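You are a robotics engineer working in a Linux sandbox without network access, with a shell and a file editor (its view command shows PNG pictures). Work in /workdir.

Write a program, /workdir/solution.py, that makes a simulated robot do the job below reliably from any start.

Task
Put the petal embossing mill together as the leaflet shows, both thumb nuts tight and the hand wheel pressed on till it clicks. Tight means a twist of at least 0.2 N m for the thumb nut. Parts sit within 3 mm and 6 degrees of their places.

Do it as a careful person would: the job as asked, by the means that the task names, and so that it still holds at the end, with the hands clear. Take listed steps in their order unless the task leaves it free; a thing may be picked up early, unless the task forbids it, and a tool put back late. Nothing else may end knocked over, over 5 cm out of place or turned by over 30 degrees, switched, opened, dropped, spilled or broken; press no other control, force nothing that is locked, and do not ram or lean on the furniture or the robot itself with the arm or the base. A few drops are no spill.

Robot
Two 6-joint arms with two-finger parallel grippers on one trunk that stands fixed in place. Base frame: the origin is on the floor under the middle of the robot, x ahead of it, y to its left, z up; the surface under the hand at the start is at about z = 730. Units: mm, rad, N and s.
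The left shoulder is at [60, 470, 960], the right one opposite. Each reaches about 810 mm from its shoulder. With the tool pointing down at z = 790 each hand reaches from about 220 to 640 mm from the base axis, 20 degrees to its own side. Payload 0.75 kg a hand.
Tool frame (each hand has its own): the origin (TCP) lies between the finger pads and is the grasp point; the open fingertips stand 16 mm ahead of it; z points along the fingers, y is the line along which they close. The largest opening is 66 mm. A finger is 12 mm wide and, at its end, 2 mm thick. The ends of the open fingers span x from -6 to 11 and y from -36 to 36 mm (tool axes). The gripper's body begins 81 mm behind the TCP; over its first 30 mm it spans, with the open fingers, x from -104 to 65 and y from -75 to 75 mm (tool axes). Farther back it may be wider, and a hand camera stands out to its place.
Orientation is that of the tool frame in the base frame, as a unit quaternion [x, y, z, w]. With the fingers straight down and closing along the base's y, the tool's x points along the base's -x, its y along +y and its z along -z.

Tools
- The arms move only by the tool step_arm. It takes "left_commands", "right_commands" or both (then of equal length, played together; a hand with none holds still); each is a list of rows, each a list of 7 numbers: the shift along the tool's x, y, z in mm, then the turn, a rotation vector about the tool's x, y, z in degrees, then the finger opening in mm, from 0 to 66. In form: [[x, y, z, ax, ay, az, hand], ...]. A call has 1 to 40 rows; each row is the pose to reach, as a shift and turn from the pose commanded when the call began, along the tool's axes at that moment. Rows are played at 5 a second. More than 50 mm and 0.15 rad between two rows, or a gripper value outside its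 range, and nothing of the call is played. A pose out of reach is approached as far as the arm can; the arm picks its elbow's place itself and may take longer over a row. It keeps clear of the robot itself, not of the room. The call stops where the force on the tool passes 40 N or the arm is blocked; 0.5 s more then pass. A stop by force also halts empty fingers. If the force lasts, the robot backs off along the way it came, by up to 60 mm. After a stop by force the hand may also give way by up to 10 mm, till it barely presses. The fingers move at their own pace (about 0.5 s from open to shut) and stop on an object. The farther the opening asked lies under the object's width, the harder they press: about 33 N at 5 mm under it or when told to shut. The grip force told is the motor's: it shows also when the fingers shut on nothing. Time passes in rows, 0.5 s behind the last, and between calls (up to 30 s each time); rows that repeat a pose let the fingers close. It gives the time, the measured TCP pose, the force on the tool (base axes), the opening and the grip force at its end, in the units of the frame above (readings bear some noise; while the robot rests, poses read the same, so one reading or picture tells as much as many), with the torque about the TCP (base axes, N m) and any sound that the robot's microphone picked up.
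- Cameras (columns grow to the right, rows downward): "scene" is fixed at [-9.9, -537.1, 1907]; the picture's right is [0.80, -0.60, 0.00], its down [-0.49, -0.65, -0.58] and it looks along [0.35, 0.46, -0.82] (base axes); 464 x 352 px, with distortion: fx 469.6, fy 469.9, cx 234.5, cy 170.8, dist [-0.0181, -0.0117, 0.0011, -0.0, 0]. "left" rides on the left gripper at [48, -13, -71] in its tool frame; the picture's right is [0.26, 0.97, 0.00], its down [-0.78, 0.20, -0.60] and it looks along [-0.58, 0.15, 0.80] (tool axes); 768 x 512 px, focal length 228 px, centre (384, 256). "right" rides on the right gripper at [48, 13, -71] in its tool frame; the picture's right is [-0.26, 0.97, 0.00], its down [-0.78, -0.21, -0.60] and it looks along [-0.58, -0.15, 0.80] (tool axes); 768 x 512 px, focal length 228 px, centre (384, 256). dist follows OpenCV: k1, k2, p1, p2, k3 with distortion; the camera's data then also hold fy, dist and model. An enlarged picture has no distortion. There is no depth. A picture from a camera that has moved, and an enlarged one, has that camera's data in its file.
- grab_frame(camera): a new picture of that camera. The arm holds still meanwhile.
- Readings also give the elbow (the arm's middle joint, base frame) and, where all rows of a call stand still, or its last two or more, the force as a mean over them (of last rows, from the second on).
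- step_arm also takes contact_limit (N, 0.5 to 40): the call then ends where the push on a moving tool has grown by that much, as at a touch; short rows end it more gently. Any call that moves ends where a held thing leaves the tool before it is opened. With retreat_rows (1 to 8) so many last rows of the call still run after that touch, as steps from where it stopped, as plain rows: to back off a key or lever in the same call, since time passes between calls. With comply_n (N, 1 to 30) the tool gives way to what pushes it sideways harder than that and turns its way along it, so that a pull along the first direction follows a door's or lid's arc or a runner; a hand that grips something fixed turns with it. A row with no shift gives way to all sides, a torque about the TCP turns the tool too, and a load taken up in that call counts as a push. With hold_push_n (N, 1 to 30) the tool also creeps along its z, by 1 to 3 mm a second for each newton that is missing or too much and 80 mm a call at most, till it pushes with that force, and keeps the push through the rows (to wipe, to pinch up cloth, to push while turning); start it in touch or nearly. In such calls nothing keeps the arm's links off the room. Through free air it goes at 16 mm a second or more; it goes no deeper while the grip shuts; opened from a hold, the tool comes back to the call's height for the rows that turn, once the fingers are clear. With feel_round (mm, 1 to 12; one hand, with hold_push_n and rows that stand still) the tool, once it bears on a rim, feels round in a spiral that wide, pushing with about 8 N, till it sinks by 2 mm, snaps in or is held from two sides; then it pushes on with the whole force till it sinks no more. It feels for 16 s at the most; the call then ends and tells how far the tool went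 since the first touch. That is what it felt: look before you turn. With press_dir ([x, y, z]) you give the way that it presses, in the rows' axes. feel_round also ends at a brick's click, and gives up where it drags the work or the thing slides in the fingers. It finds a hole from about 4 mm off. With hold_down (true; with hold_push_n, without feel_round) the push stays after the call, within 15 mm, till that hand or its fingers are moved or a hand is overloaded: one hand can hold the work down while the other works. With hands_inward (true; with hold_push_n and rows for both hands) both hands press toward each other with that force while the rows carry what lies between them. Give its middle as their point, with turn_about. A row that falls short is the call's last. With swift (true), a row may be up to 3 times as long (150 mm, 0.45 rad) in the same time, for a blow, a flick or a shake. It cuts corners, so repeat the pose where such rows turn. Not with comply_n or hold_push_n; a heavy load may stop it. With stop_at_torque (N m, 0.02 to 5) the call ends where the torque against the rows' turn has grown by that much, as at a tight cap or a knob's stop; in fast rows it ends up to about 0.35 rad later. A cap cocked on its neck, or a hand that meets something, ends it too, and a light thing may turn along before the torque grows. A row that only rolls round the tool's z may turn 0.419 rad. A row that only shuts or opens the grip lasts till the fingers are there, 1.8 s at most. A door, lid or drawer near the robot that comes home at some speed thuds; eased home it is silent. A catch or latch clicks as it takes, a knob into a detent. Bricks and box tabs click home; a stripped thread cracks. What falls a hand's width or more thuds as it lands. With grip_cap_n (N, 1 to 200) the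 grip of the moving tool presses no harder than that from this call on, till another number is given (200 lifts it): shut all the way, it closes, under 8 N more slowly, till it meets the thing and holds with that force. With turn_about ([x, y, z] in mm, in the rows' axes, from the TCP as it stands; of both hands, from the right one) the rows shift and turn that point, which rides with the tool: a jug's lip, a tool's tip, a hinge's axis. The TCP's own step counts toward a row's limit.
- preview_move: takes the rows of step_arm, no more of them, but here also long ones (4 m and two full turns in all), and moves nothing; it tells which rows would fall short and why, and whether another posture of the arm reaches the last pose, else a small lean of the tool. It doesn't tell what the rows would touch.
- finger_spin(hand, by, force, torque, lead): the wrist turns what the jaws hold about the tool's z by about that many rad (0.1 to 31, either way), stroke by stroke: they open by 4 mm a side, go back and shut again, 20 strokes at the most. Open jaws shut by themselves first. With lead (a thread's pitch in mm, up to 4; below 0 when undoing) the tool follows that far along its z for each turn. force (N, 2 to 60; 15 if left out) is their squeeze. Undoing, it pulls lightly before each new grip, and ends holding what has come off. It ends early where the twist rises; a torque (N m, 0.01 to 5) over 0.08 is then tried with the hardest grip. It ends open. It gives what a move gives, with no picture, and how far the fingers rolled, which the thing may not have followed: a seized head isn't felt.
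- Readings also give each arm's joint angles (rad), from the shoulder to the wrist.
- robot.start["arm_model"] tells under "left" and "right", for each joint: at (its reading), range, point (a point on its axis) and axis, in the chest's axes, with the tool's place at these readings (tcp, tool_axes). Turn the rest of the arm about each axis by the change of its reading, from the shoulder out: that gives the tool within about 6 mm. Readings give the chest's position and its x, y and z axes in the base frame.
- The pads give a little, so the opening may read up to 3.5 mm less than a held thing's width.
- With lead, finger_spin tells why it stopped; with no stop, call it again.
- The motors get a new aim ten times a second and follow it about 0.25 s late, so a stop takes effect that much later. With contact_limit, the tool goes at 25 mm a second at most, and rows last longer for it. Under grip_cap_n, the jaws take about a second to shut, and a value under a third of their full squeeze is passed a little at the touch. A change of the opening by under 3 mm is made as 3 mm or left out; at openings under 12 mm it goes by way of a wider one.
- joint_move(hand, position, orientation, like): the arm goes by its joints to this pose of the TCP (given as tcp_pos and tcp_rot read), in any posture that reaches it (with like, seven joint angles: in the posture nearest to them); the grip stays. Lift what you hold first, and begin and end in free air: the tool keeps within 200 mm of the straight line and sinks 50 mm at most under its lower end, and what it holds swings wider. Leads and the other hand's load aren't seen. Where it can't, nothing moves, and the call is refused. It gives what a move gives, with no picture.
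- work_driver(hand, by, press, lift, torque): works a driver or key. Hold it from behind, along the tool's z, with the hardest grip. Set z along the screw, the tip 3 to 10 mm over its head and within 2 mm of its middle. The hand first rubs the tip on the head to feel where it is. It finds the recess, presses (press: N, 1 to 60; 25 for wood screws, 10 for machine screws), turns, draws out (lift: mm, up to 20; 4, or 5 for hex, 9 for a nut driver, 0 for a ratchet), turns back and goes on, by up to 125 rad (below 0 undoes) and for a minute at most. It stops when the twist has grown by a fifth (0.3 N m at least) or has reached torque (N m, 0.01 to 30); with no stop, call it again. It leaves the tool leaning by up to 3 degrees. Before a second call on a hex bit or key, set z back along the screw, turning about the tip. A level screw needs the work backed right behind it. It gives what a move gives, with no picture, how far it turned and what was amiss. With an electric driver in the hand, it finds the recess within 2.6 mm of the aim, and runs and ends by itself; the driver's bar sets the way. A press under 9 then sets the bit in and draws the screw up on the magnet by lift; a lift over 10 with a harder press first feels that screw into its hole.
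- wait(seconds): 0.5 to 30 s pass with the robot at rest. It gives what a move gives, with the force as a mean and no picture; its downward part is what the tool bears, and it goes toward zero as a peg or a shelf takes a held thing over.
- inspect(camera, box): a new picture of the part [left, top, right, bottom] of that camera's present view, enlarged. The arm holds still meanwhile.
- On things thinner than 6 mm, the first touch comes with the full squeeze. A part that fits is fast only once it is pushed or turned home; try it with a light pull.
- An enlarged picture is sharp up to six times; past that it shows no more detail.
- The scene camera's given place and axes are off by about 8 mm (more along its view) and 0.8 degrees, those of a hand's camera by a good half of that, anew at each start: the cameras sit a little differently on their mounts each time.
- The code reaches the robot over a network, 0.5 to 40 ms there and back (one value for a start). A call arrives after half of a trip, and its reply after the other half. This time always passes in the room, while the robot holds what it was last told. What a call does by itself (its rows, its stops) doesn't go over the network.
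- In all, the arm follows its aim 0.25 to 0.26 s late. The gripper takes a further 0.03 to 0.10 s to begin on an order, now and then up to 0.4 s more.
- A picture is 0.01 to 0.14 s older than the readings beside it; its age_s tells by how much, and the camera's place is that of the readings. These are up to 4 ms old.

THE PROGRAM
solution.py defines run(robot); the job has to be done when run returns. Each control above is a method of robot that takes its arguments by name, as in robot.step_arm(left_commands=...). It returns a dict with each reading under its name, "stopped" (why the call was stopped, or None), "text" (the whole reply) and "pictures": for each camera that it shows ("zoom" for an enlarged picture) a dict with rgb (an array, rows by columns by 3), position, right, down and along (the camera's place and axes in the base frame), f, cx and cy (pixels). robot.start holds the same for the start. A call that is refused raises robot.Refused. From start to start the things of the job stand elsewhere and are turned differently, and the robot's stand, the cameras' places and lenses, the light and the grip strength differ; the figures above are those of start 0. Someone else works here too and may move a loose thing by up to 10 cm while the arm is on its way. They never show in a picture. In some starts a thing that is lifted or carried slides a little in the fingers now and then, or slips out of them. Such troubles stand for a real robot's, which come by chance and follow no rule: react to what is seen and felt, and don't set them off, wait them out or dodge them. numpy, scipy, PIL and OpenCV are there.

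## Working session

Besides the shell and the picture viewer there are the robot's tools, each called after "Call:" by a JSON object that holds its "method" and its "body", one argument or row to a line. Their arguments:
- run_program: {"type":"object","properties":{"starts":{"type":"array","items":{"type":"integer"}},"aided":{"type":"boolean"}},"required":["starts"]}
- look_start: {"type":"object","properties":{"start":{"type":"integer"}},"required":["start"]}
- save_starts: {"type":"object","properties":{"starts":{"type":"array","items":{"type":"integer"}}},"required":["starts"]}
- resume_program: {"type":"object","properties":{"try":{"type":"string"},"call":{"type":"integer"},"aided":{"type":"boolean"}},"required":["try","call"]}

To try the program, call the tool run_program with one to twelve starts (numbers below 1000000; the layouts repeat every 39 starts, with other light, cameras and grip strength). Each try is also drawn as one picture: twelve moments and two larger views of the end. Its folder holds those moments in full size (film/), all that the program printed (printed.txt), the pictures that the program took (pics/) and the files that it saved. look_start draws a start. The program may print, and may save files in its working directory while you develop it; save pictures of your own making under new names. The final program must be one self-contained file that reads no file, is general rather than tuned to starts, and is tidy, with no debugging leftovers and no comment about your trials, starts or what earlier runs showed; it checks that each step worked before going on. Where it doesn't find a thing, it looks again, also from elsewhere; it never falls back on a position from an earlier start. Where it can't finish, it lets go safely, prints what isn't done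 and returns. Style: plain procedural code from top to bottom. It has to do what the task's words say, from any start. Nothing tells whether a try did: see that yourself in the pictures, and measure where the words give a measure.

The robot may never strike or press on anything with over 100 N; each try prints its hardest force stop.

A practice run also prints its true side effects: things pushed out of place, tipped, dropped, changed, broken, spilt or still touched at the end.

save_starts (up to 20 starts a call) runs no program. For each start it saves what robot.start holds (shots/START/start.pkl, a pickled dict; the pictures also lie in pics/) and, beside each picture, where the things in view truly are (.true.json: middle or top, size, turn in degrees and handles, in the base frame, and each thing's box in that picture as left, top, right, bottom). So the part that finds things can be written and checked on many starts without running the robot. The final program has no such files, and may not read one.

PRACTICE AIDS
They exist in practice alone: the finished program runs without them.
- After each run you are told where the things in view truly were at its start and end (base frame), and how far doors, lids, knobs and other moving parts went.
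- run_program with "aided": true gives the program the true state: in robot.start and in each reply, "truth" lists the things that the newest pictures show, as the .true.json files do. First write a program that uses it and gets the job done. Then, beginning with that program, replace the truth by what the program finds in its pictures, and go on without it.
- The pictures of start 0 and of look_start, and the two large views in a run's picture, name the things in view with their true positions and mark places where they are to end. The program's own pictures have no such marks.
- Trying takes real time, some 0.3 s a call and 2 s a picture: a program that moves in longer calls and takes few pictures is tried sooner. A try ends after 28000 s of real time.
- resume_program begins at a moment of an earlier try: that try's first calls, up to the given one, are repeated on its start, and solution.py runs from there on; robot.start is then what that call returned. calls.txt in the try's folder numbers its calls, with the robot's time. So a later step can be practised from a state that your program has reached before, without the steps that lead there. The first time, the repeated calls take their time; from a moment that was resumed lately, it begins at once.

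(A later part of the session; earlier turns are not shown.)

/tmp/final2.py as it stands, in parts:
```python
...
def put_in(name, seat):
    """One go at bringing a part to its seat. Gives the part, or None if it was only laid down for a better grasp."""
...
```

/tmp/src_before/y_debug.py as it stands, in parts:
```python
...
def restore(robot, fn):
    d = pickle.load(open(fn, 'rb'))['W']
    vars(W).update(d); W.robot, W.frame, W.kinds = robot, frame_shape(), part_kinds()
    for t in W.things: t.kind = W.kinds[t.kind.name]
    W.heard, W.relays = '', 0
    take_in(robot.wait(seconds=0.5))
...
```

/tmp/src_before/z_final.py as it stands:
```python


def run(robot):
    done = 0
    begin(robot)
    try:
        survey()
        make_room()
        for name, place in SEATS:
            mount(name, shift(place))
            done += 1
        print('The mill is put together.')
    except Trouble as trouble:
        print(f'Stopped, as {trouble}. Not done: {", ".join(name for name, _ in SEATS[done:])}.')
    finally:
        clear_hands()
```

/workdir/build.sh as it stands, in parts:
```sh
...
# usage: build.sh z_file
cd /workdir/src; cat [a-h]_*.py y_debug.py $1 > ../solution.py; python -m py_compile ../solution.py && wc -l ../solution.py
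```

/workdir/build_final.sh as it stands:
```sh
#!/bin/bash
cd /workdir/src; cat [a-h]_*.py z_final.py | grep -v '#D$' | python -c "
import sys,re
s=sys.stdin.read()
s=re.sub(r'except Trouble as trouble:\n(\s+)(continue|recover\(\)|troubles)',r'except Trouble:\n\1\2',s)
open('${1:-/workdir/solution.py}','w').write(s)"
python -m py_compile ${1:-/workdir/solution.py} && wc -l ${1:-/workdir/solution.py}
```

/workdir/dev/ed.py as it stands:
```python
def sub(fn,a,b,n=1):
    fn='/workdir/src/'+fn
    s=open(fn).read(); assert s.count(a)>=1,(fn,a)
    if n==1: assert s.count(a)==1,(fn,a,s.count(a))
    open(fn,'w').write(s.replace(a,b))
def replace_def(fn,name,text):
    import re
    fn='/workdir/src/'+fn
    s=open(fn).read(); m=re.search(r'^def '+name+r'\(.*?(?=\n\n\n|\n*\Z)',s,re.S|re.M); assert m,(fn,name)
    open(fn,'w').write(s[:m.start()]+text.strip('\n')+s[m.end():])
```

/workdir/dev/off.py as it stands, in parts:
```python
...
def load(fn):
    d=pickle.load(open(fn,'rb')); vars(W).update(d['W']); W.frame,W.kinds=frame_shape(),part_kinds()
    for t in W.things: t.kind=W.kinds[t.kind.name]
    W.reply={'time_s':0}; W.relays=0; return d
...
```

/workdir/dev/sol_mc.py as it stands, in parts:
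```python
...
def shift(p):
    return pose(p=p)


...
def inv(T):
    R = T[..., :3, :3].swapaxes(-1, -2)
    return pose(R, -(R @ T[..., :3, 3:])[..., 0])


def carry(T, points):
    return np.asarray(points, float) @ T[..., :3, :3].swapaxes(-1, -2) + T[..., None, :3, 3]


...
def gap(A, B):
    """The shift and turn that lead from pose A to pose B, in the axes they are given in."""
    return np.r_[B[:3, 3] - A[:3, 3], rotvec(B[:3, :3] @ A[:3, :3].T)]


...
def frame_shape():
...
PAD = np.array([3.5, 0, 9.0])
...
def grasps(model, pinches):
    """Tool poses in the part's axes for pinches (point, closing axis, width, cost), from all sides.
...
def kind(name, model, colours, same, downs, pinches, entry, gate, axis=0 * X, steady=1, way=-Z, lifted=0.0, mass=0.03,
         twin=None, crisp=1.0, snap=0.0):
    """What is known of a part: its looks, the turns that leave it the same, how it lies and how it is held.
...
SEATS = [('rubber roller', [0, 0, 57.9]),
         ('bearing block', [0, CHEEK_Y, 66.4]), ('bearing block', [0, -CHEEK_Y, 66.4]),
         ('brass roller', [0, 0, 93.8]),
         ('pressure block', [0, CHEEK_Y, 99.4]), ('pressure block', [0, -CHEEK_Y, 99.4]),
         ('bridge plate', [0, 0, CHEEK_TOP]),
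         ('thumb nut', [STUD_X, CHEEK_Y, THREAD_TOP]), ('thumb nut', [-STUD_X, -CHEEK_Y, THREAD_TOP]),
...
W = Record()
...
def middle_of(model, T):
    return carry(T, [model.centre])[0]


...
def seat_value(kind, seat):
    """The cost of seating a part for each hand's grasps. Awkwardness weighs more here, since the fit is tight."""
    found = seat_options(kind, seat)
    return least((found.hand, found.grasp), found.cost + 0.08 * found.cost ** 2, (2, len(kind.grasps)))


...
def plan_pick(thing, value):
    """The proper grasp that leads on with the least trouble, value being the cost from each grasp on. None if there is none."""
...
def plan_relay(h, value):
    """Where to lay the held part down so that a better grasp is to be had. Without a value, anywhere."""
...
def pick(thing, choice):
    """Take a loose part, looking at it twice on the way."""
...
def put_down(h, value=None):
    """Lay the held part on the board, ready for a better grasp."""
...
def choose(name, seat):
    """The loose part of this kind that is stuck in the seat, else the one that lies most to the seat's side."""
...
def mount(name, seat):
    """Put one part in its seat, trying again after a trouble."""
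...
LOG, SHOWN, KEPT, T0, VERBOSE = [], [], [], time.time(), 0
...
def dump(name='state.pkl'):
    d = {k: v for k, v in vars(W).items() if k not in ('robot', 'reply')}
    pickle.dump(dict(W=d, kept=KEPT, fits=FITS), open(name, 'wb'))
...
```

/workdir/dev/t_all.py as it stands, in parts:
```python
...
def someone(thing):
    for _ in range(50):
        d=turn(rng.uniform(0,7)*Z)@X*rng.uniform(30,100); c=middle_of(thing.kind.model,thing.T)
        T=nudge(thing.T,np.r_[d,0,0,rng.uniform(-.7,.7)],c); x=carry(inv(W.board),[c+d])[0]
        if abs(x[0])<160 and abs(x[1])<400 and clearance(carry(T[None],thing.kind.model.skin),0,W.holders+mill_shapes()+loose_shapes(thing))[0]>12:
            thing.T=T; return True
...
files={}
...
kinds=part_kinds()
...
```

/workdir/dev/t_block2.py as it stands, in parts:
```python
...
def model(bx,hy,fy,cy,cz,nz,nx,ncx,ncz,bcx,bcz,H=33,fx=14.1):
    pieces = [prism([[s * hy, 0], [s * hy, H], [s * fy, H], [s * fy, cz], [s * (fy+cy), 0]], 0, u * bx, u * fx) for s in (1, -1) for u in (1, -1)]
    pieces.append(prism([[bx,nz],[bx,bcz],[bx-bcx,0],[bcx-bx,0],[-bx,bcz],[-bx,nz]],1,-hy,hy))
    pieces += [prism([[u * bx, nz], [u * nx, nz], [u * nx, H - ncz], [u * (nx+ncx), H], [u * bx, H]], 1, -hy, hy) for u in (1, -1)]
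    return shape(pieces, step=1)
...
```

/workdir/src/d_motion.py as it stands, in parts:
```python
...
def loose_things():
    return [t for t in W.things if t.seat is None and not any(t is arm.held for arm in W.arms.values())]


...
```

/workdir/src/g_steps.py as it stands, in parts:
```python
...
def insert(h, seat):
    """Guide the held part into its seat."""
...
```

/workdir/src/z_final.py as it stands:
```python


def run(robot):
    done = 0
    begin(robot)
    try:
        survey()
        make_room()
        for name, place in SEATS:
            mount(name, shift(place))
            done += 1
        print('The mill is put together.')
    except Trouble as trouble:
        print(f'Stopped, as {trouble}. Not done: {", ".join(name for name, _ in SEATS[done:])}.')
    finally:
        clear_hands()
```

View /workdir/runs/036_start163/film.png

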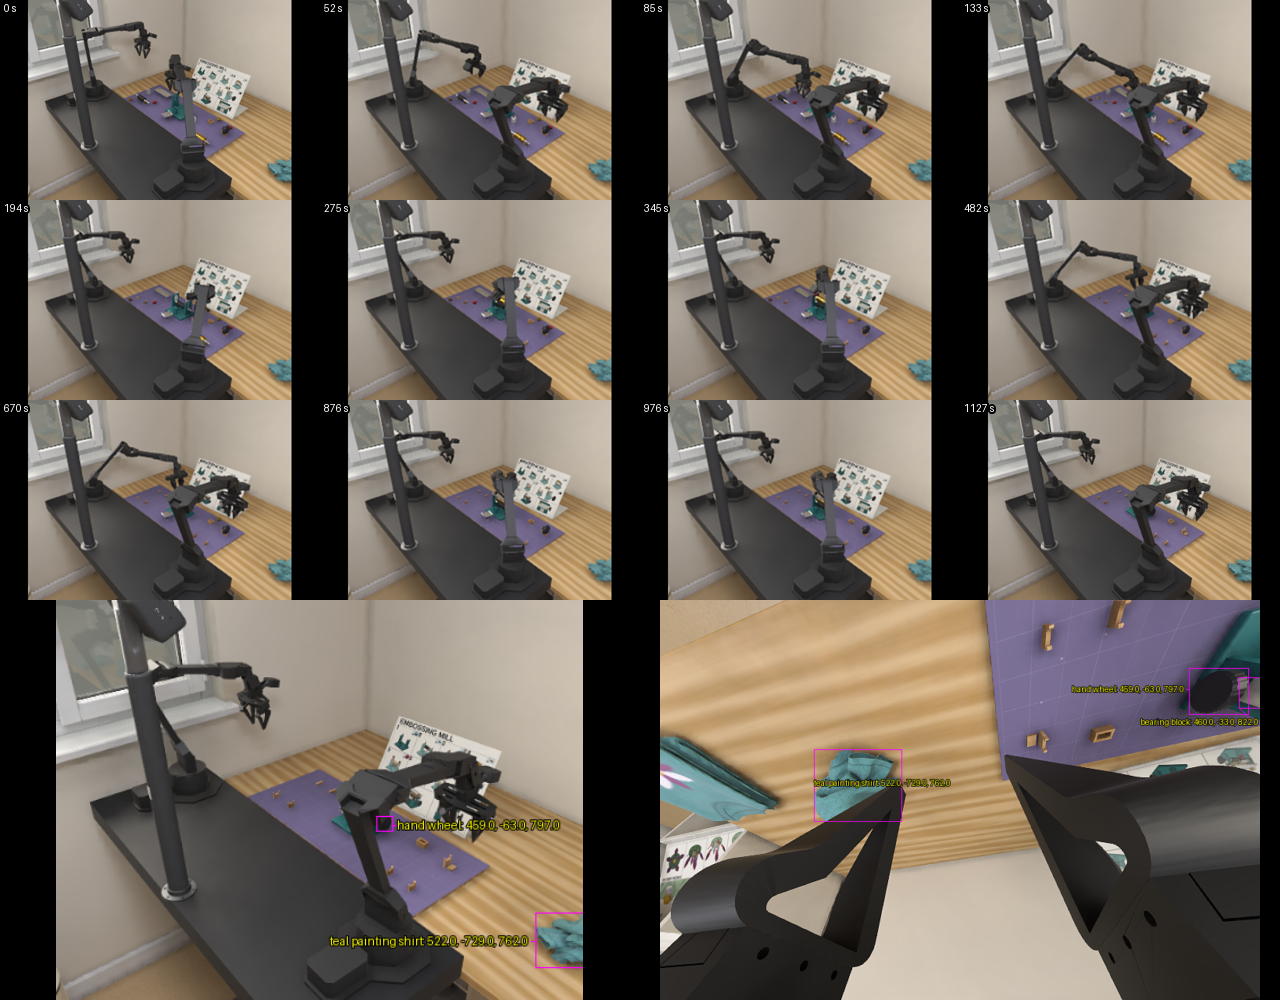

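```bash
cd /workdir; cat dev/t_all.py; sed -n 16,39p /tmp/all0.txt | cut -c1-200; echo; sed -n 14,39p /tmp/all1.txt | cut -c1-200; ls runs | grep -E "start(27|29|30)$"
```

```text
"""Ideal execution of the planner on saved layouts, with random moves by someone else."""
import sys,importlib.util,pickle,glob,time,numpy as np
spec=importlib.util.spec_from_file_location('solution','/workdir/dev/sol_mc.py'); S=importlib.util.module_from_spec(spec); sys.modules['solution']=S; spec.loader.exec_module(S)
from solution import *
np.set_printoptions(precision=1,suppress=True,linewidth=200)
S.log=lambda *a,**k: None; S.show=S.log
seed=int(sys.argv[1]); rng=np.random.default_rng(seed); N=[]
def travel(h,q,alone=True):
    W.arms[W.arms[h].other].q=home(W.arms[h].other); route(h,q); W.arms[h].q=q
def someone(thing):
    for _ in range(50):
        d=turn(rng.uniform(0,7)*Z)@X*rng.uniform(30,100); c=middle_of(thing.kind.model,thing.T)
        T=nudge(thing.T,np.r_[d,0,0,rng.uniform(-.7,.7)],c); x=carry(inv(W.board),[c+d])[0]
        if abs(x[0])<160 and abs(x[1])<400 and clearance(carry(T[None],thing.kind.model.skin),0,W.holders+mill_shapes()+loose_shapes(thing))[0]>12:
            thing.T=T; return True
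def pick(thing,c):
    arm=W.arms[c.h]; arm.fingers=arm.opening=66.; travel(c.h,joints_for(c.h,c.T@shift(-50*Z)))
    if seed and not thing.kind.lifted and not hasattr(thing,'moved'):
        thing.moved=1
        if rng.random()<0.4 and someone(thing): N.append('moved'); raise Trouble('moved')
    arm.held,arm.width=thing,c.final; arm.grip=c.grip if c.rough else inv(c.T)@thing.T; arm.opening=c.final; arm.fingers=0
    arm.q=joints_for(c.h,shift(30*Z)@c.T); N.append(('ROUGH' if c.rough else 'p')+c.h[0]); return c.h
def release(h):
    arm=W.arms[h]; arm.held=None; arm.fingers=arm.opening=min(66,arm.width+9); arm.q=joints_for(h,tool_pose(h)@shift(-50*Z))
def put_down(h,value=None):
    arm=W.arms[h]; W.relays+=1; c=plan_relay(h,value); travel(h,joints_for(h,shift(30*Z)@c.T)); arm.q=joints_for(h,c.T)
    T=shift(-3*Z)@c.T@arm.grip; t=arm.held
    ups=(t.kind.rests[:,None]@t.kind.same)[...,2,:3].reshape(-1,3)@T[:3,:3].T
    if ups[:,2].max()<0.98 and not t.kind.axis.any():
        N.append('HANG'); T=nudge(T,np.r_[0,0,0,rotvec(align(ups[np.argmax(ups[:,2])],Z))],middle_of(t.kind.model,T)); T=shift((W.board[2,3]-carry(T,t.kind.model.corners)[:,2].min())*Z)@T
    t.T=T; release(h); N.append('down')
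def insert(h,seat): W.arms[h].q=joints_for(h,frame_pose()@seat@inv(W.arms[h].grip))
def tighten(thing,seat): plan_strokes(thing.kind,seat); return shift((BRIDGE_TOP-THREAD_TOP)*Z)@seat
def shove(h,thing,ways):
    for way in ways:
        if len(shove_options(W.arms[h].held.kind,way,present_grasp(h),[h]).cost): thing.T=shift(way.offset)@thing.T; N.append('SHOVE'); return True
def forget(thing,T): N.append('FORGET')
vars(S).update(travel=travel,pick=pick,put_down=put_down,insert=insert,let_go=lambda h,p:release(h),check_seat=lambda *a:True,tighten=tighten,
  see_again=lambda t:True,search=lambda *a:True,shove=shove,recover=lambda:None,forget=forget)
files={}
for f in sorted(glob.glob('/workdir/runs/029_start*/state_0.pkl')+glob.glob('/workdir/runs/03*_start*/state_0.pkl')):
    d=pickle.load(open(f,'rb'))['W']
    if len(d['things'])==11 or int(f.split('start')[1].split('/')[0])%39 not in files: files[int(f.split('start')[1].split('/')[0])%39]=f
kinds=part_kinds()
for k in ([int(a) for a in sys.argv[2:]] or sorted(files)):
    vars(W).update(pickle.load(open(files[k],'rb'))['W']); W.frame,W.kinds,W.relays,W.lost_at=frame_shape(),kinds,0,None
    for t in W.things: t.kind=kinds[t.kind.name]
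    t0=time.time(); out=[]
    try:
        N.clear(); make_room(); out.append('room:'+','.join(N))
        for i,(name,place) in enumerate(SEATS):
            N.clear()
            if not any(t.kind.name==name and t.seat is None for t in W.things): W.things.append(Record(kind=kinds[name],T=np.eye(4),seat=shift(place))); continue
            mount(name,shift(place))
            if N.count('down')>1 or any(n[0].isupper() for n in N): out.append(f'{i}:'+','.join(N))
            elif 'down' in N: out.append(f'{i}r')
    except Trouble as e: out.append(f'FAIL {i} {e} '+','.join(N[:12]))
    print(k,'%.0fs'%(time.time()-t0),' '.join(out),flush=True)
15 19s room:
16 42s room:ROUGHl,down 10r
17 18s room:
18 38s room:pr,down,ROUGHl,down 3r 7:ROUGHl,down,pl
19 22s room: 10r
20 24s room:
21 53s room:pr,down 2r 3r 10r
22 35s room:
23 78s room:ROUGHr,down,pl,SHOVE,down 3r 5:ROUGHr,down,pl,down,pr
24 78s room: 2r 3r 5:pr,down,pl,down,pl 10r
25 30s room:pr,down
26 43s room: 1r 5r
27 481s room: 8r FAIL 9 there is no way to take the hand wheel FORGET,FORGET,FORGET,FORGET,FORGET,FORGET,FORGET,FORGET,FORGET,FORGET,FORGET,FORGET
28 55s room:pr,down,pl,SHOVE,down 1:pl,down,pl,down,pl 3r
29 39s room:pr,down 3r 5:pr,down,pr,down,pr
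30 29s room:ROUGHl,down 2:ROUGHr,down,pr 3r
31 37s room: 2r
32 31s room:pr,down 3r
33 41s room:ROUGHr,down,ROUGHl,down
34 32s room: 4r 5r
35 51s room:pr,down,ROUGHl,down 4r
36 63s room:ROUGHl,down 2r 3r 5r
37 27s room: 1r 2r 3r 4:pl,down,pl,down,pl 5r 10r
38 24s room: 3r 10r

13 20s room: 2r 5r
14 28s room:moved,pl,down 5:pr,down,pr,down,pr
15 22s room:
16 117s room:moved,ROUGHl,down 10r
17 35s room:
18 97s room:moved,ROUGHl,down 3r 5r 7:ROUGHl,down,pl
19 80s room: 5:moved,ROUGHl,down,pl 10r
20 34s room: 10r
21 58s room:pr,down 2r 3r 10r
22 53s room: 4:moved,ROUGHl,down,pl
23 83s room:ROUGHr,down,pl,SHOVE,down 3r 5:moved,pr,down,pl,down,pr 8:ROUGHl,down,pr
24 57s room: 2r 3r 5:pr,down,pl,down,pl 10r
25 42s room:pr,down
26 45s room: 1r 5r
27 509s room: 8:moved,ROUGHr,down,pr FAIL 9 there is no way to take the hand wheel FORGET,FORGET,FORGET,FORGET,FORGET,FORGET,FORGET,FORGET,FORGET,FORGET,FORGET,FORGET
28 40s room:pr,down,pl,SHOVE,down 1:pl,down,pl,down,pl 3r
29 1048s room:pr,down 3r FAIL 5 no grasp brings the pressure block to its place moved,moved,pr,down,pr,down,pr,down,pr,down,pr,down
30 60s room:moved,FORGET,FORGET,FORGET,FORGET,FORGET,FORGET,FORGET,FORGET,FORGET,FORGET,FORGET 2:ROUGHr,down,pr 3r FAIL 10 there is no way to take the feed table FORGET,FORGET,FORGET,FORGET,FORGET,FOR
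31 28s room: 2r
32 24s room:pr,down 3r
33 35s room:ROUGHr,down,ROUGHl,down
34 30s room: 4r 5r
35 50s room:pr,down,ROUGHl,down 4r
36 68s room:ROUGHl,down 2r 3r 5r
37 33s room: 1r 2r 3r 4:moved,pl,down,pl,down,pl 5r 10r
38 34s room: 3r 8r 10r
031_start27
034_start29
034_start30
```

```bash
cd /workdir; grep -n -i -E "=====|trouble|gave up|found|plan|relay" runs/031_start27/log.txt | cut -c1-170 | tail -40; cat > /tmp/w27.py <<'EOF'
import sys,importlib.util,pickle,numpy as np
spec=importlib.util.spec_from_file_location('solution','/workdir/dev/sol_mc.py'); S=importlib.util.module_from_spec(spec); sys.modules['solution']=S; spec.loader.exec_module(S)
from solution import *
np.set_printoptions(precision=1,suppress=True,linewidth=200)
for f in sys.argv[1:]:
    d=pickle.load(open(f'/workdir/runs/{f}/state_0.pkl','rb'))['W']
    print(f,'frame',d['state'][24:28])
    for t in d['things']: print('  ',t.kind.name,middle_of(t.kind.model,t.T),t.T[:3,1],t.T[:3,2])
    for m,T in d['holders']: print('   holder',T[:3,3],m.low,m.high)
EOF
python3 /tmp/w27.py 031_start27 034_start29 034_start30
```

```text
19:[  56.2    87] found rubber roller [294.36 365.33 757.29] up [-0.09  0.02  1.  ] yaw 0.09
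23:[  56.2    95] found pressure block [289.71 -14.58 746.86] up [ 0.   -0.02  1.  ] yaw 122.28
28:[  65.6   110] found bridge plate [474.54 346.87 754.38] up [-0.03 -0.    1.  ] yaw 179.71
33:[  65.6   127] found thumb nut [509.18 226.95 747.93] up [-0.   -0.01  1.  ] yaw 45.01
36:[  65.6   129] found thumb nut [199.45 -20.56 742.74] up [-1.  -0.1 -0. ] yaw 87.81
40:[  65.6   132] found bearing block [500.98 162.19 755.33] up [0.01 0.   1.  ] yaw 60.45
43:[  65.6   136] found bearing block [391.14 388.35 756.06] up [0. 0. 1.] yaw -65.65
46:[  84.9   149] found brass roller [ 292.94 -211.08  765.63] up [-0.09  0.    1.  ] yaw 179.63
49:[  84.9   151] found feed table [ 398.04 -154.61  758.35] up [-0.01  0.01  1.  ] yaw 16.75
52:[  84.9   153] found pressure block [ 533.84 -214.9   746.68] up [-0. -0.  1.] yaw -135.52
56:[  99.4   172] found hand wheel [167.08  95.78 761.89] up [-0.05 -0.    1.  ] yaw -93.10
58:[ 102.2   175] ===== 0 rubber roller
60:[ 102.2   178] pick plan left 0.26 rough False width 33.20 tool z [-0.09  0.15 -0.99] x [0.01 0.99 0.15] q [ 0.47  0.3   2.36 -0.16  0.65 -0.96]
107:[ 139.2   244] ===== 1 bearing block
109:[ 139.2   246] pick plan left 0.55 rough False width 19.10 tool z [ 0. -0. -1.] x [-0.41  0.91 -0.  ] q [ 0.24  0.41  2.14 -0.    0.62 -0.9 ]
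161:[ 174.1   311] ===== 2 bearing block
163:[ 174.1   312] pick plan left 0.76 rough False width 19.10 tool z [-0.13 -0.22 -0.97] x [ 0.48  0.84 -0.25] q [ 0.51  0.9   1.17  0.29  1.12 -1.71]
224:[ 227.0   403] ===== 3 brass roller
226:[ 227.0   412] pick plan right 1.86 rough False width 33.20 tool z [ 0.07 -0.5  -0.86] x [-0.05 -0.86  0.5 ] q [ 1.02  0.64  1.77 -0.31  1.21 -0.28]
273:[ 278.5   505] ===== 4 pressure block
275:[ 278.5   505] pick plan left 1.06 rough False width 19.10 tool z [ 0.02  0.01 -1.  ] x [-0.53  0.85  0.  ] q [ 1.13  0.91  1.14 -0.03  1.12  0.14]
322:[ 314.9   574] ===== 5 pressure block
324:[ 314.9   575] pick plan right 2.28 rough False width 19.10 tool z [ 0.27  0.27 -0.92] x [0.66 0.65 0.38] q [0.43 0.71 1.62 0.34 0.47 2.59]
374:[ 365.3   659] ===== 6 bridge plate
376:[ 365.3   660] pick plan left 0.17 rough False width 56 tool z [ 0.03  0.   -1.  ] x [0.01 1.   0.  ] q [ 0.3   0.59  1.77 -0.02  0.78 -1.26]
430:[ 415.9   737] ===== 7 thumb nut
432:[ 415.9   739] pick plan left 0.10 rough False width 26.40 tool z [ 0.   -0.01 -1.  ] x [-0.87  0.5  -0.01] q [ 0.49  0.82  1.32 -0.    1.02 -0.03]
552:[ 688.8  1277] ===== 8 thumb nut
554:[ 688.8  1280] pick plan right 6.21 rough False width 26.40 tool z [-0.38  0.1  -0.92] x [ 0.92  0.01 -0.38] q [ 1.1   0.77  1.52  0.52  1.01 -2.28]
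568:[ 713.8  1316] relay plan 5.92 [ 352.84 -282.73  751.82] up [-1.  -0.1  0. ]
576:[ 734.2  1354] pick plan right 1.53 rough False width 26.40 tool z [-0.59 -0.14 -0.8 ] x [-0.8  -0.02  0.6 ] q [0.45 0.83 1.48 0.19 1.49 0.36]
714:[1031.3  1986] ===== 9 hand wheel
716:[1031.3  2000] TROUBLE there is no way to take the hand wheel
721:[1092.2  2066] found hand wheel [ 455.3  -256.87  776.45] up [-0.07  0.04  1.  ] yaw -0.14
723:[1092.2  2067] pick plan right 0.38 rough False width 54.40 tool z [-0.06  0.3  -0.95] x [-0.02 -0.95 -0.3 ] q [ 0.33  0.57  1.74  0.46  0.85 -1.48]
786:[1144.8  2162] ===== 10 feed table
788:[1144.8  2163] pick plan right 1.95 rough False width 58.00 tool z [ 0.67  0.21 -0.71] x [-0.69 -0.2  -0.7 ] q [ 0.92  0.51  2.15 -1.92  0.48  2.53]
031_start27 frame [412.7  77.2 738.6  -0. ]
   rubber roller [294.4 365.3 757.3] [0. 1. 0.] [ 0.1 -0.   1. ]
   pressure block [289.7 -14.6 746.9] [-0.8 -0.5 -0. ] [-0. -0.  1.]
   bridge plate [474.5 346.9 754.4] [-0. -1. -0.] [-0. -0.  1.]
   thumb nut [509.2 227.  747.9] [-0.7  0.7 -0. ] [-0.  0.  1.]
   thumb nut [199.5 -20.6 742.7] [-0.  -1.  -0.1] [-1.  0. -0.]
   bearing block [501.  162.2 755.3] [-0.9  0.5  0. ] [-0. -0.  1.]
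   bearing block [391.1 388.3 756.1] [0.9 0.4 0. ] [-0.  0.  1.]
   brass roller [ 292.9 -211.1  765.6] [-0. -1.  0.] [-0.1  0.   1. ]
   feed table [ 398.  -154.6  758.3] [-0.3  1.   0. ] [ 0. -0.  1.]
   pressure block [ 533.8 -214.9  746.7] [ 0.7 -0.7 -0. ] [-0. -0.  1.]
   hand wheel [167.1  95.8 761.9] [ 1.  -0.1 -0. ] [ 0. -0.  1.]
   holder [474.5 346.9 738.6] [-13.  -52.1   0. ] [13.  52.1 12.8]
   holder [ 292.9 -211.1  738.6] [-13.  -50.3   0. ] [13.  50.3 27. ]
   holder [ 473.2 -132.3  738.6] [ -9.1 -15.    0. ] [10.3 15.7 24. ]
034_start29 frame [508.4  77.2 739.6  -0. ]
   feed table [555.1 -95.1 758.9] [-0.8 -0.6 -0. ] [-0.  0.  1.]
   thumb nut [401.3 203.2 746.9] [ 0.7 -0.7  0. ] [-0. -0.  1.]
   pressure block [359.7 127.6 746.5] [ 0.9 -0.4  0. ] [-0. -0.  1.]
   bearing block [310.7   9.8 754.7] [ 0.8 -0.6  0. ] [-0. -0.  1.]
   bridge plate [569.8 347.6 756.7] [-0. -1.  0.] [-0.  0.  1.]
   hand wheel [ 546.3 -257.8  777.4] [0. 1. 0.] [ 0.1 -0.   1. ]
   brass roller [ 387.6 -211.   766.2] [-0. -1.  0.] [-0.1  0.   1. ]
   rubber roller [389.5 358.3 764. ] [0. 1. 0.] [ 0.1 -0.   1. ]
   bearing block [532.7 215.5 757. ] [-1.  -0.3 -0. ] [-0.  0.  1.]
   thumb nut [ 314.1 -203.7  744.6] [-0.7  0.7  0. ] [-0. -0.  1.]
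   pressure block [ 284.4 -139.1  735.6] [ 0.  0. -1.] [-0.9  0.3 -0. ]
   holder [569.8 347.6 739.6] [-13.  -52.1   0. ] [13.  52.1 14.1]
   holder [ 546.3 -257.8  739.6] [-13.  -14.7   0. ] [13.  14.7 37.7]
   holder [ 387.6 -211.   739.6] [-13.  -50.3   0. ] [13.  50.3 26.5]
   holder [ 569.7 -136.6  739.6] [ -9.6 -10.6   0. ] [ 8.3 15.6 24. ]
   holder [389.5 358.3 739.6] [-13.  -56.1   0. ] [13.  56.1 24.4]
034_start30 frame [559.2  20.  739.   -0. ]
   thumb nut [362.5 -51.5 746.7] [-0.5  0.9  0. ] [ 0. -0.  1.]
   thumb nut [ 566.4 -135.4  746.5] [ 0.3  1.  -0. ] [-0.  0.  1.]
   hand wheel [ 591.  -315.1  778.5] [0. 1. 0.] [ 0.1 -0.   1. ]
   brass roller [ 434.2 -267.3  764.7] [-0. -1.  0.] [-0.1  0.   1. ]
   pressure block [ 479.5 -308.2  747.2] [-0.7 -0.7 -0. ] [-0.  0.  1.]
   bearing block [ 681.6 -290.2  756.1] [ 0.2 -1.  -0. ] [-0. -0.  1.]
   bridge plate [622.8 291.1 752.2] [0. 1. 0.] [-0. -0.  1.]
   pressure block [439.9  67.9 746.6] [-0.8  0.5 -0. ] [-0. -0.  1.]
   rubber roller [442.2 303.3 766.3] [0. 1. 0.] [ 0.1 -0.   1. ]
   feed table [660.6  45.5 755.2] [-0.6 -0.8  0. ] [0. 0. 1.]
   bearing block [372.6 133.1 755.4] [-0.2 -1.  -0. ] [-0. -0.  1.]
   holder [ 591.  -315.1  739. ] [-13.  -14.7   0. ] [13.  14.7 39.5]
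   holder [ 434.2 -267.3  739. ] [-13.  -50.3   0. ] [13.  50.3 25.7]
   holder [ 614.7 -192.5  739. ] [ -8.4 -12.7   0. ] [10.9 13.4 24. ]
   holder [622.8 291.1 739. ] [-13.  -52.1   0. ] [13.  52.1 10.2]
   holder [442.2 303.3 739. ] [-13.  -56.1   0. ] [13.  56.1 27.3]
```

```bash
cd /workdir; ./build_final.sh dev/sol_mc.py; cat > dev/t_loop.py <<'EOF'
"""Random placements of one small part at its turn; ideal execution."""
import sys
src=open('/workdir/dev/t_all.py').read().split("for k in ([int(a)")[0]
sys.argv=[sys.argv[0]]+sys.argv[1:]
exec(src)
layout,step,n=int(sys.argv[2]),int(sys.argv[3]),int(sys.argv[4])
S.ATTEMPTS=3
name,place=SEATS[step]
for trial in range(n):
    vars(W).update(pickle.load(open(files[layout],'rb'))['W']); W.frame,W.kinds,W.relays,W.lost_at=frame_shape(),kinds,0,None
    for t in W.things: t.kind=kinds[t.kind.name]; t.moved=1
    for nm,pl in SEATS[:step]:
        choose(nm,shift(pl)).seat=shift(pl)
    t=choose(name,shift(place)); someone(t); T0=t.T.copy(); N.clear(); t0=time.time()
    try: mount(name,shift(place)); r='ok'
    except Trouble as e: r='FAIL '+str(e); pickle.dump(T0,open(f'/tmp/loop_{layout}_{step}_{trial}.pkl','wb'))
    print(trial,middle_of(t.kind.model,T0),r,','.join(N),'%.0fs'%(time.time()-t0),flush=True)
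EOF
cd dev; (timeout 560 python3 t_loop.py 1 29 5 25 > /tmp/l1.txt 2>&1 &); timeout 560 python3 t_loop.py 2 29 5 25 > /tmp/l2.txt 2>&1; cat /tmp/l1.txt /tmp/l2.txt | cut -c1-170
```

```text
0 [ 332.9 -121.   735.6] ok ROUGHr,down,pl,down,pl 46s
1 [ 336.1 -166.7  735.6] ok ROUGHr,down,pl,down,pl 62s
2 [ 365.6 -123.3  735.6] FAIL no grasp brings the pressure block to its place pr,down,pr,down,pr,down,pr,down,pr,down,pr,down,pr,down,pr,down,pr,down 394s
3 [ 357.1 -104.1  735.6] ok ROUGHr,down,pl,down,pl 43s
0 [342.  -95.9 735.6] ok pr,down,ROUGHr,down,pl,down,pl 143s
1 [ 342.  -168.9  735.6] FAIL no grasp brings the pressure block to its place pr,down,pr,down,pr,down,pr,down,pr,down,pr,down,pr,down,pr,down,pr,down 354s
2 [331.6 -99.7 735.6] ok ROUGHr,down,pl,down,pl 42sTraceback (most recent call last):
  File "<string>", line 5, in <module>
    open('dev/sol_mc.py','w').write(s)
    ~~~~^^^^^^^^^^^^^^^^^^^^^
FileNotFoundError: [Errno 2] No such file or directory: 'dev/sol_mc.py'
[Errno 2] No such file or directory: 'dev/sol_mc.py'
```

```bash
cd /workdir; ./build_final.sh /workdir/dev/sol_mc.py; ls /tmp/loop_*; cat > dev/t_loop2.py <<'EOF'
import sys
src=open('/workdir/dev/t_all.py').read().split("for k in ([int(a)")[0]
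exec(src)
layout,step,trial=int(sys.argv[2]),int(sys.argv[3]),int(sys.argv[4])
name,place=SEATS[step]
vars(W).update(pickle.load(open(files[layout],'rb'))['W']); W.frame,W.kinds,W.relays,W.lost_at=frame_shape(),kinds,0,None
for t in W.things: t.kind=kinds[t.kind.name]; t.moved=1
for nm,pl in SEATS[:step]:
    choose(nm,shift(pl)).seat=shift(pl)
t=choose(name,shift(place)); t.T=pickle.load(open(f'/tmp/loop_{layout}_{step}_{trial}.pkl','rb'))
value=seat_value(t.kind,shift(place)); print('seat value min per hand',value.min(1), np.isfinite(value).sum(1))
for k in range(3):
    print('part at',middle_of(t.kind.model,t.T),'z axis',t.T[:3,2],'y axis',t.T[:3,1])
    c=plan_pick(t,value); print(' pick',c.h,round(c.cost,2),'grasp',c.grasp,'w',c.width,'z in part',t.kind.grasps[c.grasp][:3,2],'pad',carry(t.kind.grasps[c.grasp],[PAD])[0])
    pick(t,c); r=plan_relay(c.h,value); print(' relay',round(r.cost,2),r.site); put_down(c.h,value)
EOF
cd dev; timeout 560 python3 t_loop2.py 1 29 5 2
```

```text
2137 /workdir/dev/sol_mc.py
/tmp/loop_29_5_1.pkl
/tmp/loop_29_5_2.pkl
seat value min per hand [1.7 1.8] [30 22]
part at [ 365.6 -123.3  735.6] z axis [-1.   0.3 -0. ] y axis [ 0.  0. -1.]Traceback (most recent call last):
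  File "/workdir/dev/t_loop2.py", line 14, in <module>
    c=plan_pick(t,value); print(' pick',c.h,round(c.cost,2),'grasp',c.grasp,'w',c.width,'z in part',t.kind.grasps[c.grasp][:3,2],'pad',carry(t.kind.grasps[c.grasp],[PAD])[0])
                                        ^^^
AttributeError: 'NoneType' object has no attribute 'h'
```

```bash
cd /workdir/dev; python3 - <<'EOF'
s=open('t_loop2.py').read()
s=s[:s.index('for k in range(3):')]+'''
_pick=S.pick
def pk(thing,c):
    print('pick',thing.kind.name,middle_of(thing.kind.model,thing.T),c.h,round(c.cost,2),'rough',c.rough,'w',c.width,flush=True); return _pick(thing,c)
S.pick=pk
_rp=S.rough_pick
def rp(thing):
    c=_rp(thing); print('  rough',thing.kind.name,c and round(c.cost,2)); return c
S.rough_pick=rp
for k in range(3): put_in(name,shift(place)); print(N)
'''
open('t_loop2.py','w').write(s)
EOF
timeout 560 python3 t_loop2.py 1 29 5 2
```

```text
seat value min per hand [1.7 1.8] [30 22]
  rough pressure block 5.2
pick thumb nut [ 314.1 -203.7  744.6] right 1.36 rough False w 26.4
['pr', 'down']
  rough pressure block 5.2
pick thumb nut [ 456.3 -242.5  747.1] right 0.42 rough False w 26.4
['pr', 'down', 'pr', 'down']
  rough pressure block 5.2
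pick thumb nut [ 456.3 -242.5  747.1] right 0.42 rough False w 26.4
['pr', 'down', 'pr', 'down', 'pr', 'down']
```

```bash
cd /workdir; grep -n -A28 "^def clear_round" src/g_steps.py; grep -n "seat=None" src/*.py | cut -c1-140
```

```text
173:def clear_round(thing):
174-    """Lay the nearest neighbour of a part elsewhere. Gives whether there was one to be had."""
175-    neighbours = [t for t in W.things if t.seat is None and t is not thing and np.linalg.norm(gap(t.T, thing.T)[:3]) < 150]
176-    for other in sorted(neighbours, key=lambda t: np.linalg.norm(gap(t.T, thing.T)[:3])):
177-        choice = plan_pick(other, np.zeros((2, len(other.kind.grasps))))
178-        if choice:
179-            put_down(pick(other, choice))
180-            return True
181-    return False
182-
183-
184-def take(thing, value):
185-    """Take a part in a grasp that leads on. Gives the hand, or None if the part was hemmed in and only room was made."""
186-    choice = plan_pick(thing, value)
187-    if choice:
188-        return pick(thing, choice)
189-    choice = rough_pick(thing)
190-    log('rough', choice and choice.cost) #D
191-    if choice is None or choice.cost > 5:
192-        there = see_again(thing)
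193-        if there and (rake(thing) or clear_round(thing)):
194-            return None
195-        choice = there and rough_pick(thing)
196-    if not choice:
197-        forget(thing, thing.T)
198-        raise Trouble(f'there is no way to take the {thing.kind.name}')
199-    return put_down(pick(thing, choice), value)
200-
201-
src/e_world.py:349:                W.things.append(Record(kind=kind, T=T, seat=None))
```

```bash
cd /workdir; python3 - <<'EOF'
import sys; sys.path.insert(0,'/workdir/dev')
from ed import sub, replace_def
replace_def('g_steps.py','clear_round','''
def clear_round(thing):
    """Lay the nearest neighbour of a part elsewhere, unless it has made way already. Gives whether there was one to be had."""
    neighbours = [t for t in loose_things() if t is not thing and t.made_way_for is not thing]
    for other in sorted(neighbours, key=lambda t: np.linalg.norm(gap(t.T, thing.T)[:3])):
        choice = np.linalg.norm(gap(other.T, thing.T)[:3]) < 150 and plan_pick(other, np.zeros((2, len(other.kind.grasps))))
        if choice:
            put_down(pick(other, choice))
            other.made_way_for = thing
            return True
    return False
''')
sub('g_steps.py',"    if choice is None or choice.cost > 5:\n","    if choice is None or (choice.cost > 5 and W.relays < 4):\n")
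sub('e_world.py',"Record(kind=kind, T=T, seat=None)","Record(kind=kind, T=T, seat=None, made_way_for=None)")
sub('y_debug.py',"t.kind = W.kinds[t.kind.name]","t.kind, t.made_way_for = W.kinds[t.kind.name], None")
import re
for f in ('t_all.py','t_loop.py','t_loop2.py'):
    s=open('/workdir/dev/'+f).read()
    s=s.replace("t.kind=kinds[t.kind.name]","t.made_way_for=None; t.kind=kinds[t.kind.name]")
    s=s.replace("x=carry(inv(W.board),[c+d])[0]\n","x=carry(inv(W.board),[c+d])[0]\n        T=shift(max(0,W.board[2,3]-carry(T,thing.kind.model.corners)[:,2].min())*Z)@T\n")
    open('/workdir/dev/'+f,'w').write(s)
EOF
./build_final.sh /workdir/dev/sol_mc.py; cd dev; sed -i 's/for k in range(3): put_in/for k in range(4): put_in/' t_loop2.py; timeout 560 python3 t_loop2.py 1 29 5 2; grep -n -E "TROUBLE|=====|pick plan|relay plan|found" ../runs/036_start166/log.txt | sed -n '12,200p' | cut -c1-150
```

```text
2138 /workdir/dev/sol_mc.py
seat value min per hand [1.7 1.8] [30 22]
  rough pressure block 5.2
pick thumb nut [ 314.1 -203.7  744.6] right 1.36 rough False w 26.4
['pr', 'down']
  rough pressure block 5.2
  rough pressure block 5.2
pick pressure block [ 365.6 -123.3  735.6] right 5.2 rough True w 36.0
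['pr', 'down', 'ROUGHr', 'down']
pick pressure block [ 457.  -122.5  749.2] right 14.07 rough False w 28.2
['pr', 'down', 'ROUGHr', 'down', 'pr', 'down']
pick pressure block [342.3 -81.8 747.6] left 3.76 rough False w 19.1
['pr', 'down', 'ROUGHr', 'down', 'pr', 'down', 'pl']
61:[ 118.2   219] pick plan right 0.40 rough False width 58.00 tool z [ 0.1   0.24 -0.97] x [-0.37 -0.89 -0.26] q [ 0.73  0.69  1.49  0.2   0.71 -0.56
74:[ 140.3   244] TROUBLE the right arm was stopped: stopped in row 6 (right hand): the held thing left the tool; the commanded pose is now the measur
75:[ 141.3   246] ===== 0 rubber roller
77:[ 141.3   248] pick plan left 0.34 rough False width 33.20 tool z [-0.09  0.15 -0.99] x [0.   0.99 0.15] q [ 0.63  0.32  2.32 -0.09  0.62 -0.9 ]
130:[ 183.0   320] ===== 1 bearing block
132:[ 183.0   320] pick plan left 0.63 rough False width 19.10 tool z [ 0.05 -0.25 -0.97] x [-0.18  0.95 -0.26] q [ 0.99  0.53  1.91  0.23  0.42 -0.62
191:[ 217.9   387] ===== 2 bearing block
193:[ 217.9   388] pick plan right 11.51 rough False width 28.20 tool z [ 0. -0. -1.] x [-0.64  0.77 -0.01] q [0.31 0.92 1.12 0.02 1.08 1.19]
210:[ 236.3   416] relay plan 15.25 [ 348.67 -264.08  749.03] up [-0. -1.  0.]
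218:[ 251.8   446] pick plan right 8.43 rough False width 28.20 tool z [-0.3  -0.53 -0.79] x [-0.4  -0.69  0.61] q [ 0.73  0.85  1.41 -0.16  1.5  -0.2
233:[ 265.2   468] relay plan 10.35 [ 355.93 -129.79  739.48] up [-0.  0.  1.]
243:[ 282.0   500] pick plan right 0.53 rough False width 19.10 tool z [ 0.11  0.07 -0.99] x [-0.86 -0.49 -0.13] q [ 0.85  0.59  1.77 -0.04  0.64  0.3
300:[ 316.8   560] ===== 3 brass roller
302:[ 316.8   569] pick plan right 1.19 rough False width 33.20 tool z [ 0.08 -0.38 -0.92] x [-0.02 -0.92  0.38] q [ 0.93  0.45  2.07 -0.35  0.91 -0.3
354:[ 360.2   641] ===== 4 pressure block
356:[ 360.2   642] pick plan left 1.25 rough False width 19.10 tool z [-0.  0. -1.] x [-0.08  1.    0.  ] q [ 0.48  0.36  2.27  0.02  0.48 -1.07]
410:[ 397.1   708] ===== 5 pressure block
412:[ 397.1   710] pick plan right 7.61 rough False width 28.20 tool z [-0.04  0.5  -0.87] x [-0.07  0.86  0.5 ] q [0.59 1.03 1.   0.59 0.91 1.76]
427:[ 414.5   733] relay plan 7.94 [ 356.92 -249.79  739.48] up [-0.  0.  1.]
435:[ 430.2   759] pick plan right 1.48 rough False width 19.10 tool z [ 0.06 -0.12 -0.99] x [ 0.5  -0.86  0.13] q [ 0.7   0.48  2.01 -0.17  0.68 -1.2
488:[ 463.9   817] ===== 6 bridge plate
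490:[ 463.9   821] pick plan left 0.27 rough False width 56 tool z [ 0.02 -0.12 -0.99] x [-0.01  0.99 -0.12] q [ 0.35  0.58  1.79  0.19  0.67 -1.39]
568:[ 527.3   946] ===== 7 thumb nut
570:[ 527.3   948] pick plan left 0.38 rough False width 26.40 tool z [-0.    0.01 -1.  ] x [-0.71  0.71  0.01] q [ 0.69  0.63  1.71 -0.    0.76 -0.13
703:[ 792.9  1481] ===== 8 thumb nut
705:[ 792.9  1484] pick plan right 0.71 rough False width 26.40 tool z [-0.12  0.06 -0.99] x [ 0.9  -0.42 -0.13] q [ 1.14  0.82  1.33  0.19  0.99 -1.6
825:[1061.8  2049] ===== 9 hand wheel
827:[1061.8  2050] pick plan right 0.40 rough False width 54.40 tool z [-0.07  0.29 -0.95] x [-0.01 -0.96 -0.29] q [ 0.22  0.52  1.85  0.46  0.81 -1.6
891:[1099.7  2150] ===== 10 feed table
901:[1258.0  2349] found feed table [435.4  -80.18 753.24] up [-0.82  0.    0.57] yaw -161.56
904:[1258.0  2351] pick plan right 0.93 rough True width 4.00 tool z [ 0.61  0.19 -0.77] x [0.73 0.23 0.64] q [ 0.93  0.63  1.95 -1.61  0.37 -1.  ]
917:[1284.2  2385] relay plan 6.69 [239.62  29.25 739.48] up [-0.  0.  1.]
919:[1288.2  2393] TROUBLE the right arm was stopped: stopped in row 4 (right hand): the held thing left the tool; the commanded pose is now the measu
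920:[1289.2  2395] relay plan 9.69 [239.62  29.25 739.48] up [-0.  0.  1.]
928:[1304.4  2413] pick plan left 0.44 rough False width 58.00 tool z [-0.26  0.   -0.97] x [ 0.97  0.01 -0.26] q [ 1.09  0.74  1.41  0.27  1.09 -2.21
930:[1326.5  2435] TROUBLE the feed table is not where it was
938:[1576.0  2722] found feed table [419.93 -85.78 758.1 ] up [-0.01 -0.83  0.55] yaw 20.92
940:[1576.0  2723] pick plan right 32.77 rough False width 50.00 tool z [-0.16  0.41 -0.9 ] x [ 0.32 -0.84 -0.44] q [ 0.66  0.78  1.42  0.61  0.88 -1.
955:[1592.0  2749] relay plan 51.06 [ 338.67 -340.71  764.47] up [-0.   -0.99  0.12]
963:[1606.5  2775] pick plan right 13.92 rough False width 50.00 tool z [-0.62 -0.36 -0.7 ] x [-0.61 -0.35  0.71] q [ 0.45  0.85  1.45 -0.01  1.62 -0.
967:[1611.4  2783] found feed table [ 347.13 -336.19  758.52] up [-0.01 -0.84  0.54] yaw -60.14
968:[1611.4  2783] TROUBLE the feed table is not where it was
970:[1611.4  2784] pick plan right 13.51 rough False width 50.00 tool z [-0.4  -0.22 -0.89] x [-0.77 -0.45  0.46] q [ 0.44  0.6   1.8  -0.    1.2  -0.
984:[1622.6  2802] relay plan 16.21 [ 240.94 -130.74  739.48] up [-0.  0.  1.]
992:[1638.3  2826] pick plan right 0.95 rough False width 58.00 tool z [-0.26 -0.43 -0.86] x [-0.43 -0.75  0.5 ] q [1.06 0.75 1.46 0.04 1.44 0.  ]
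```

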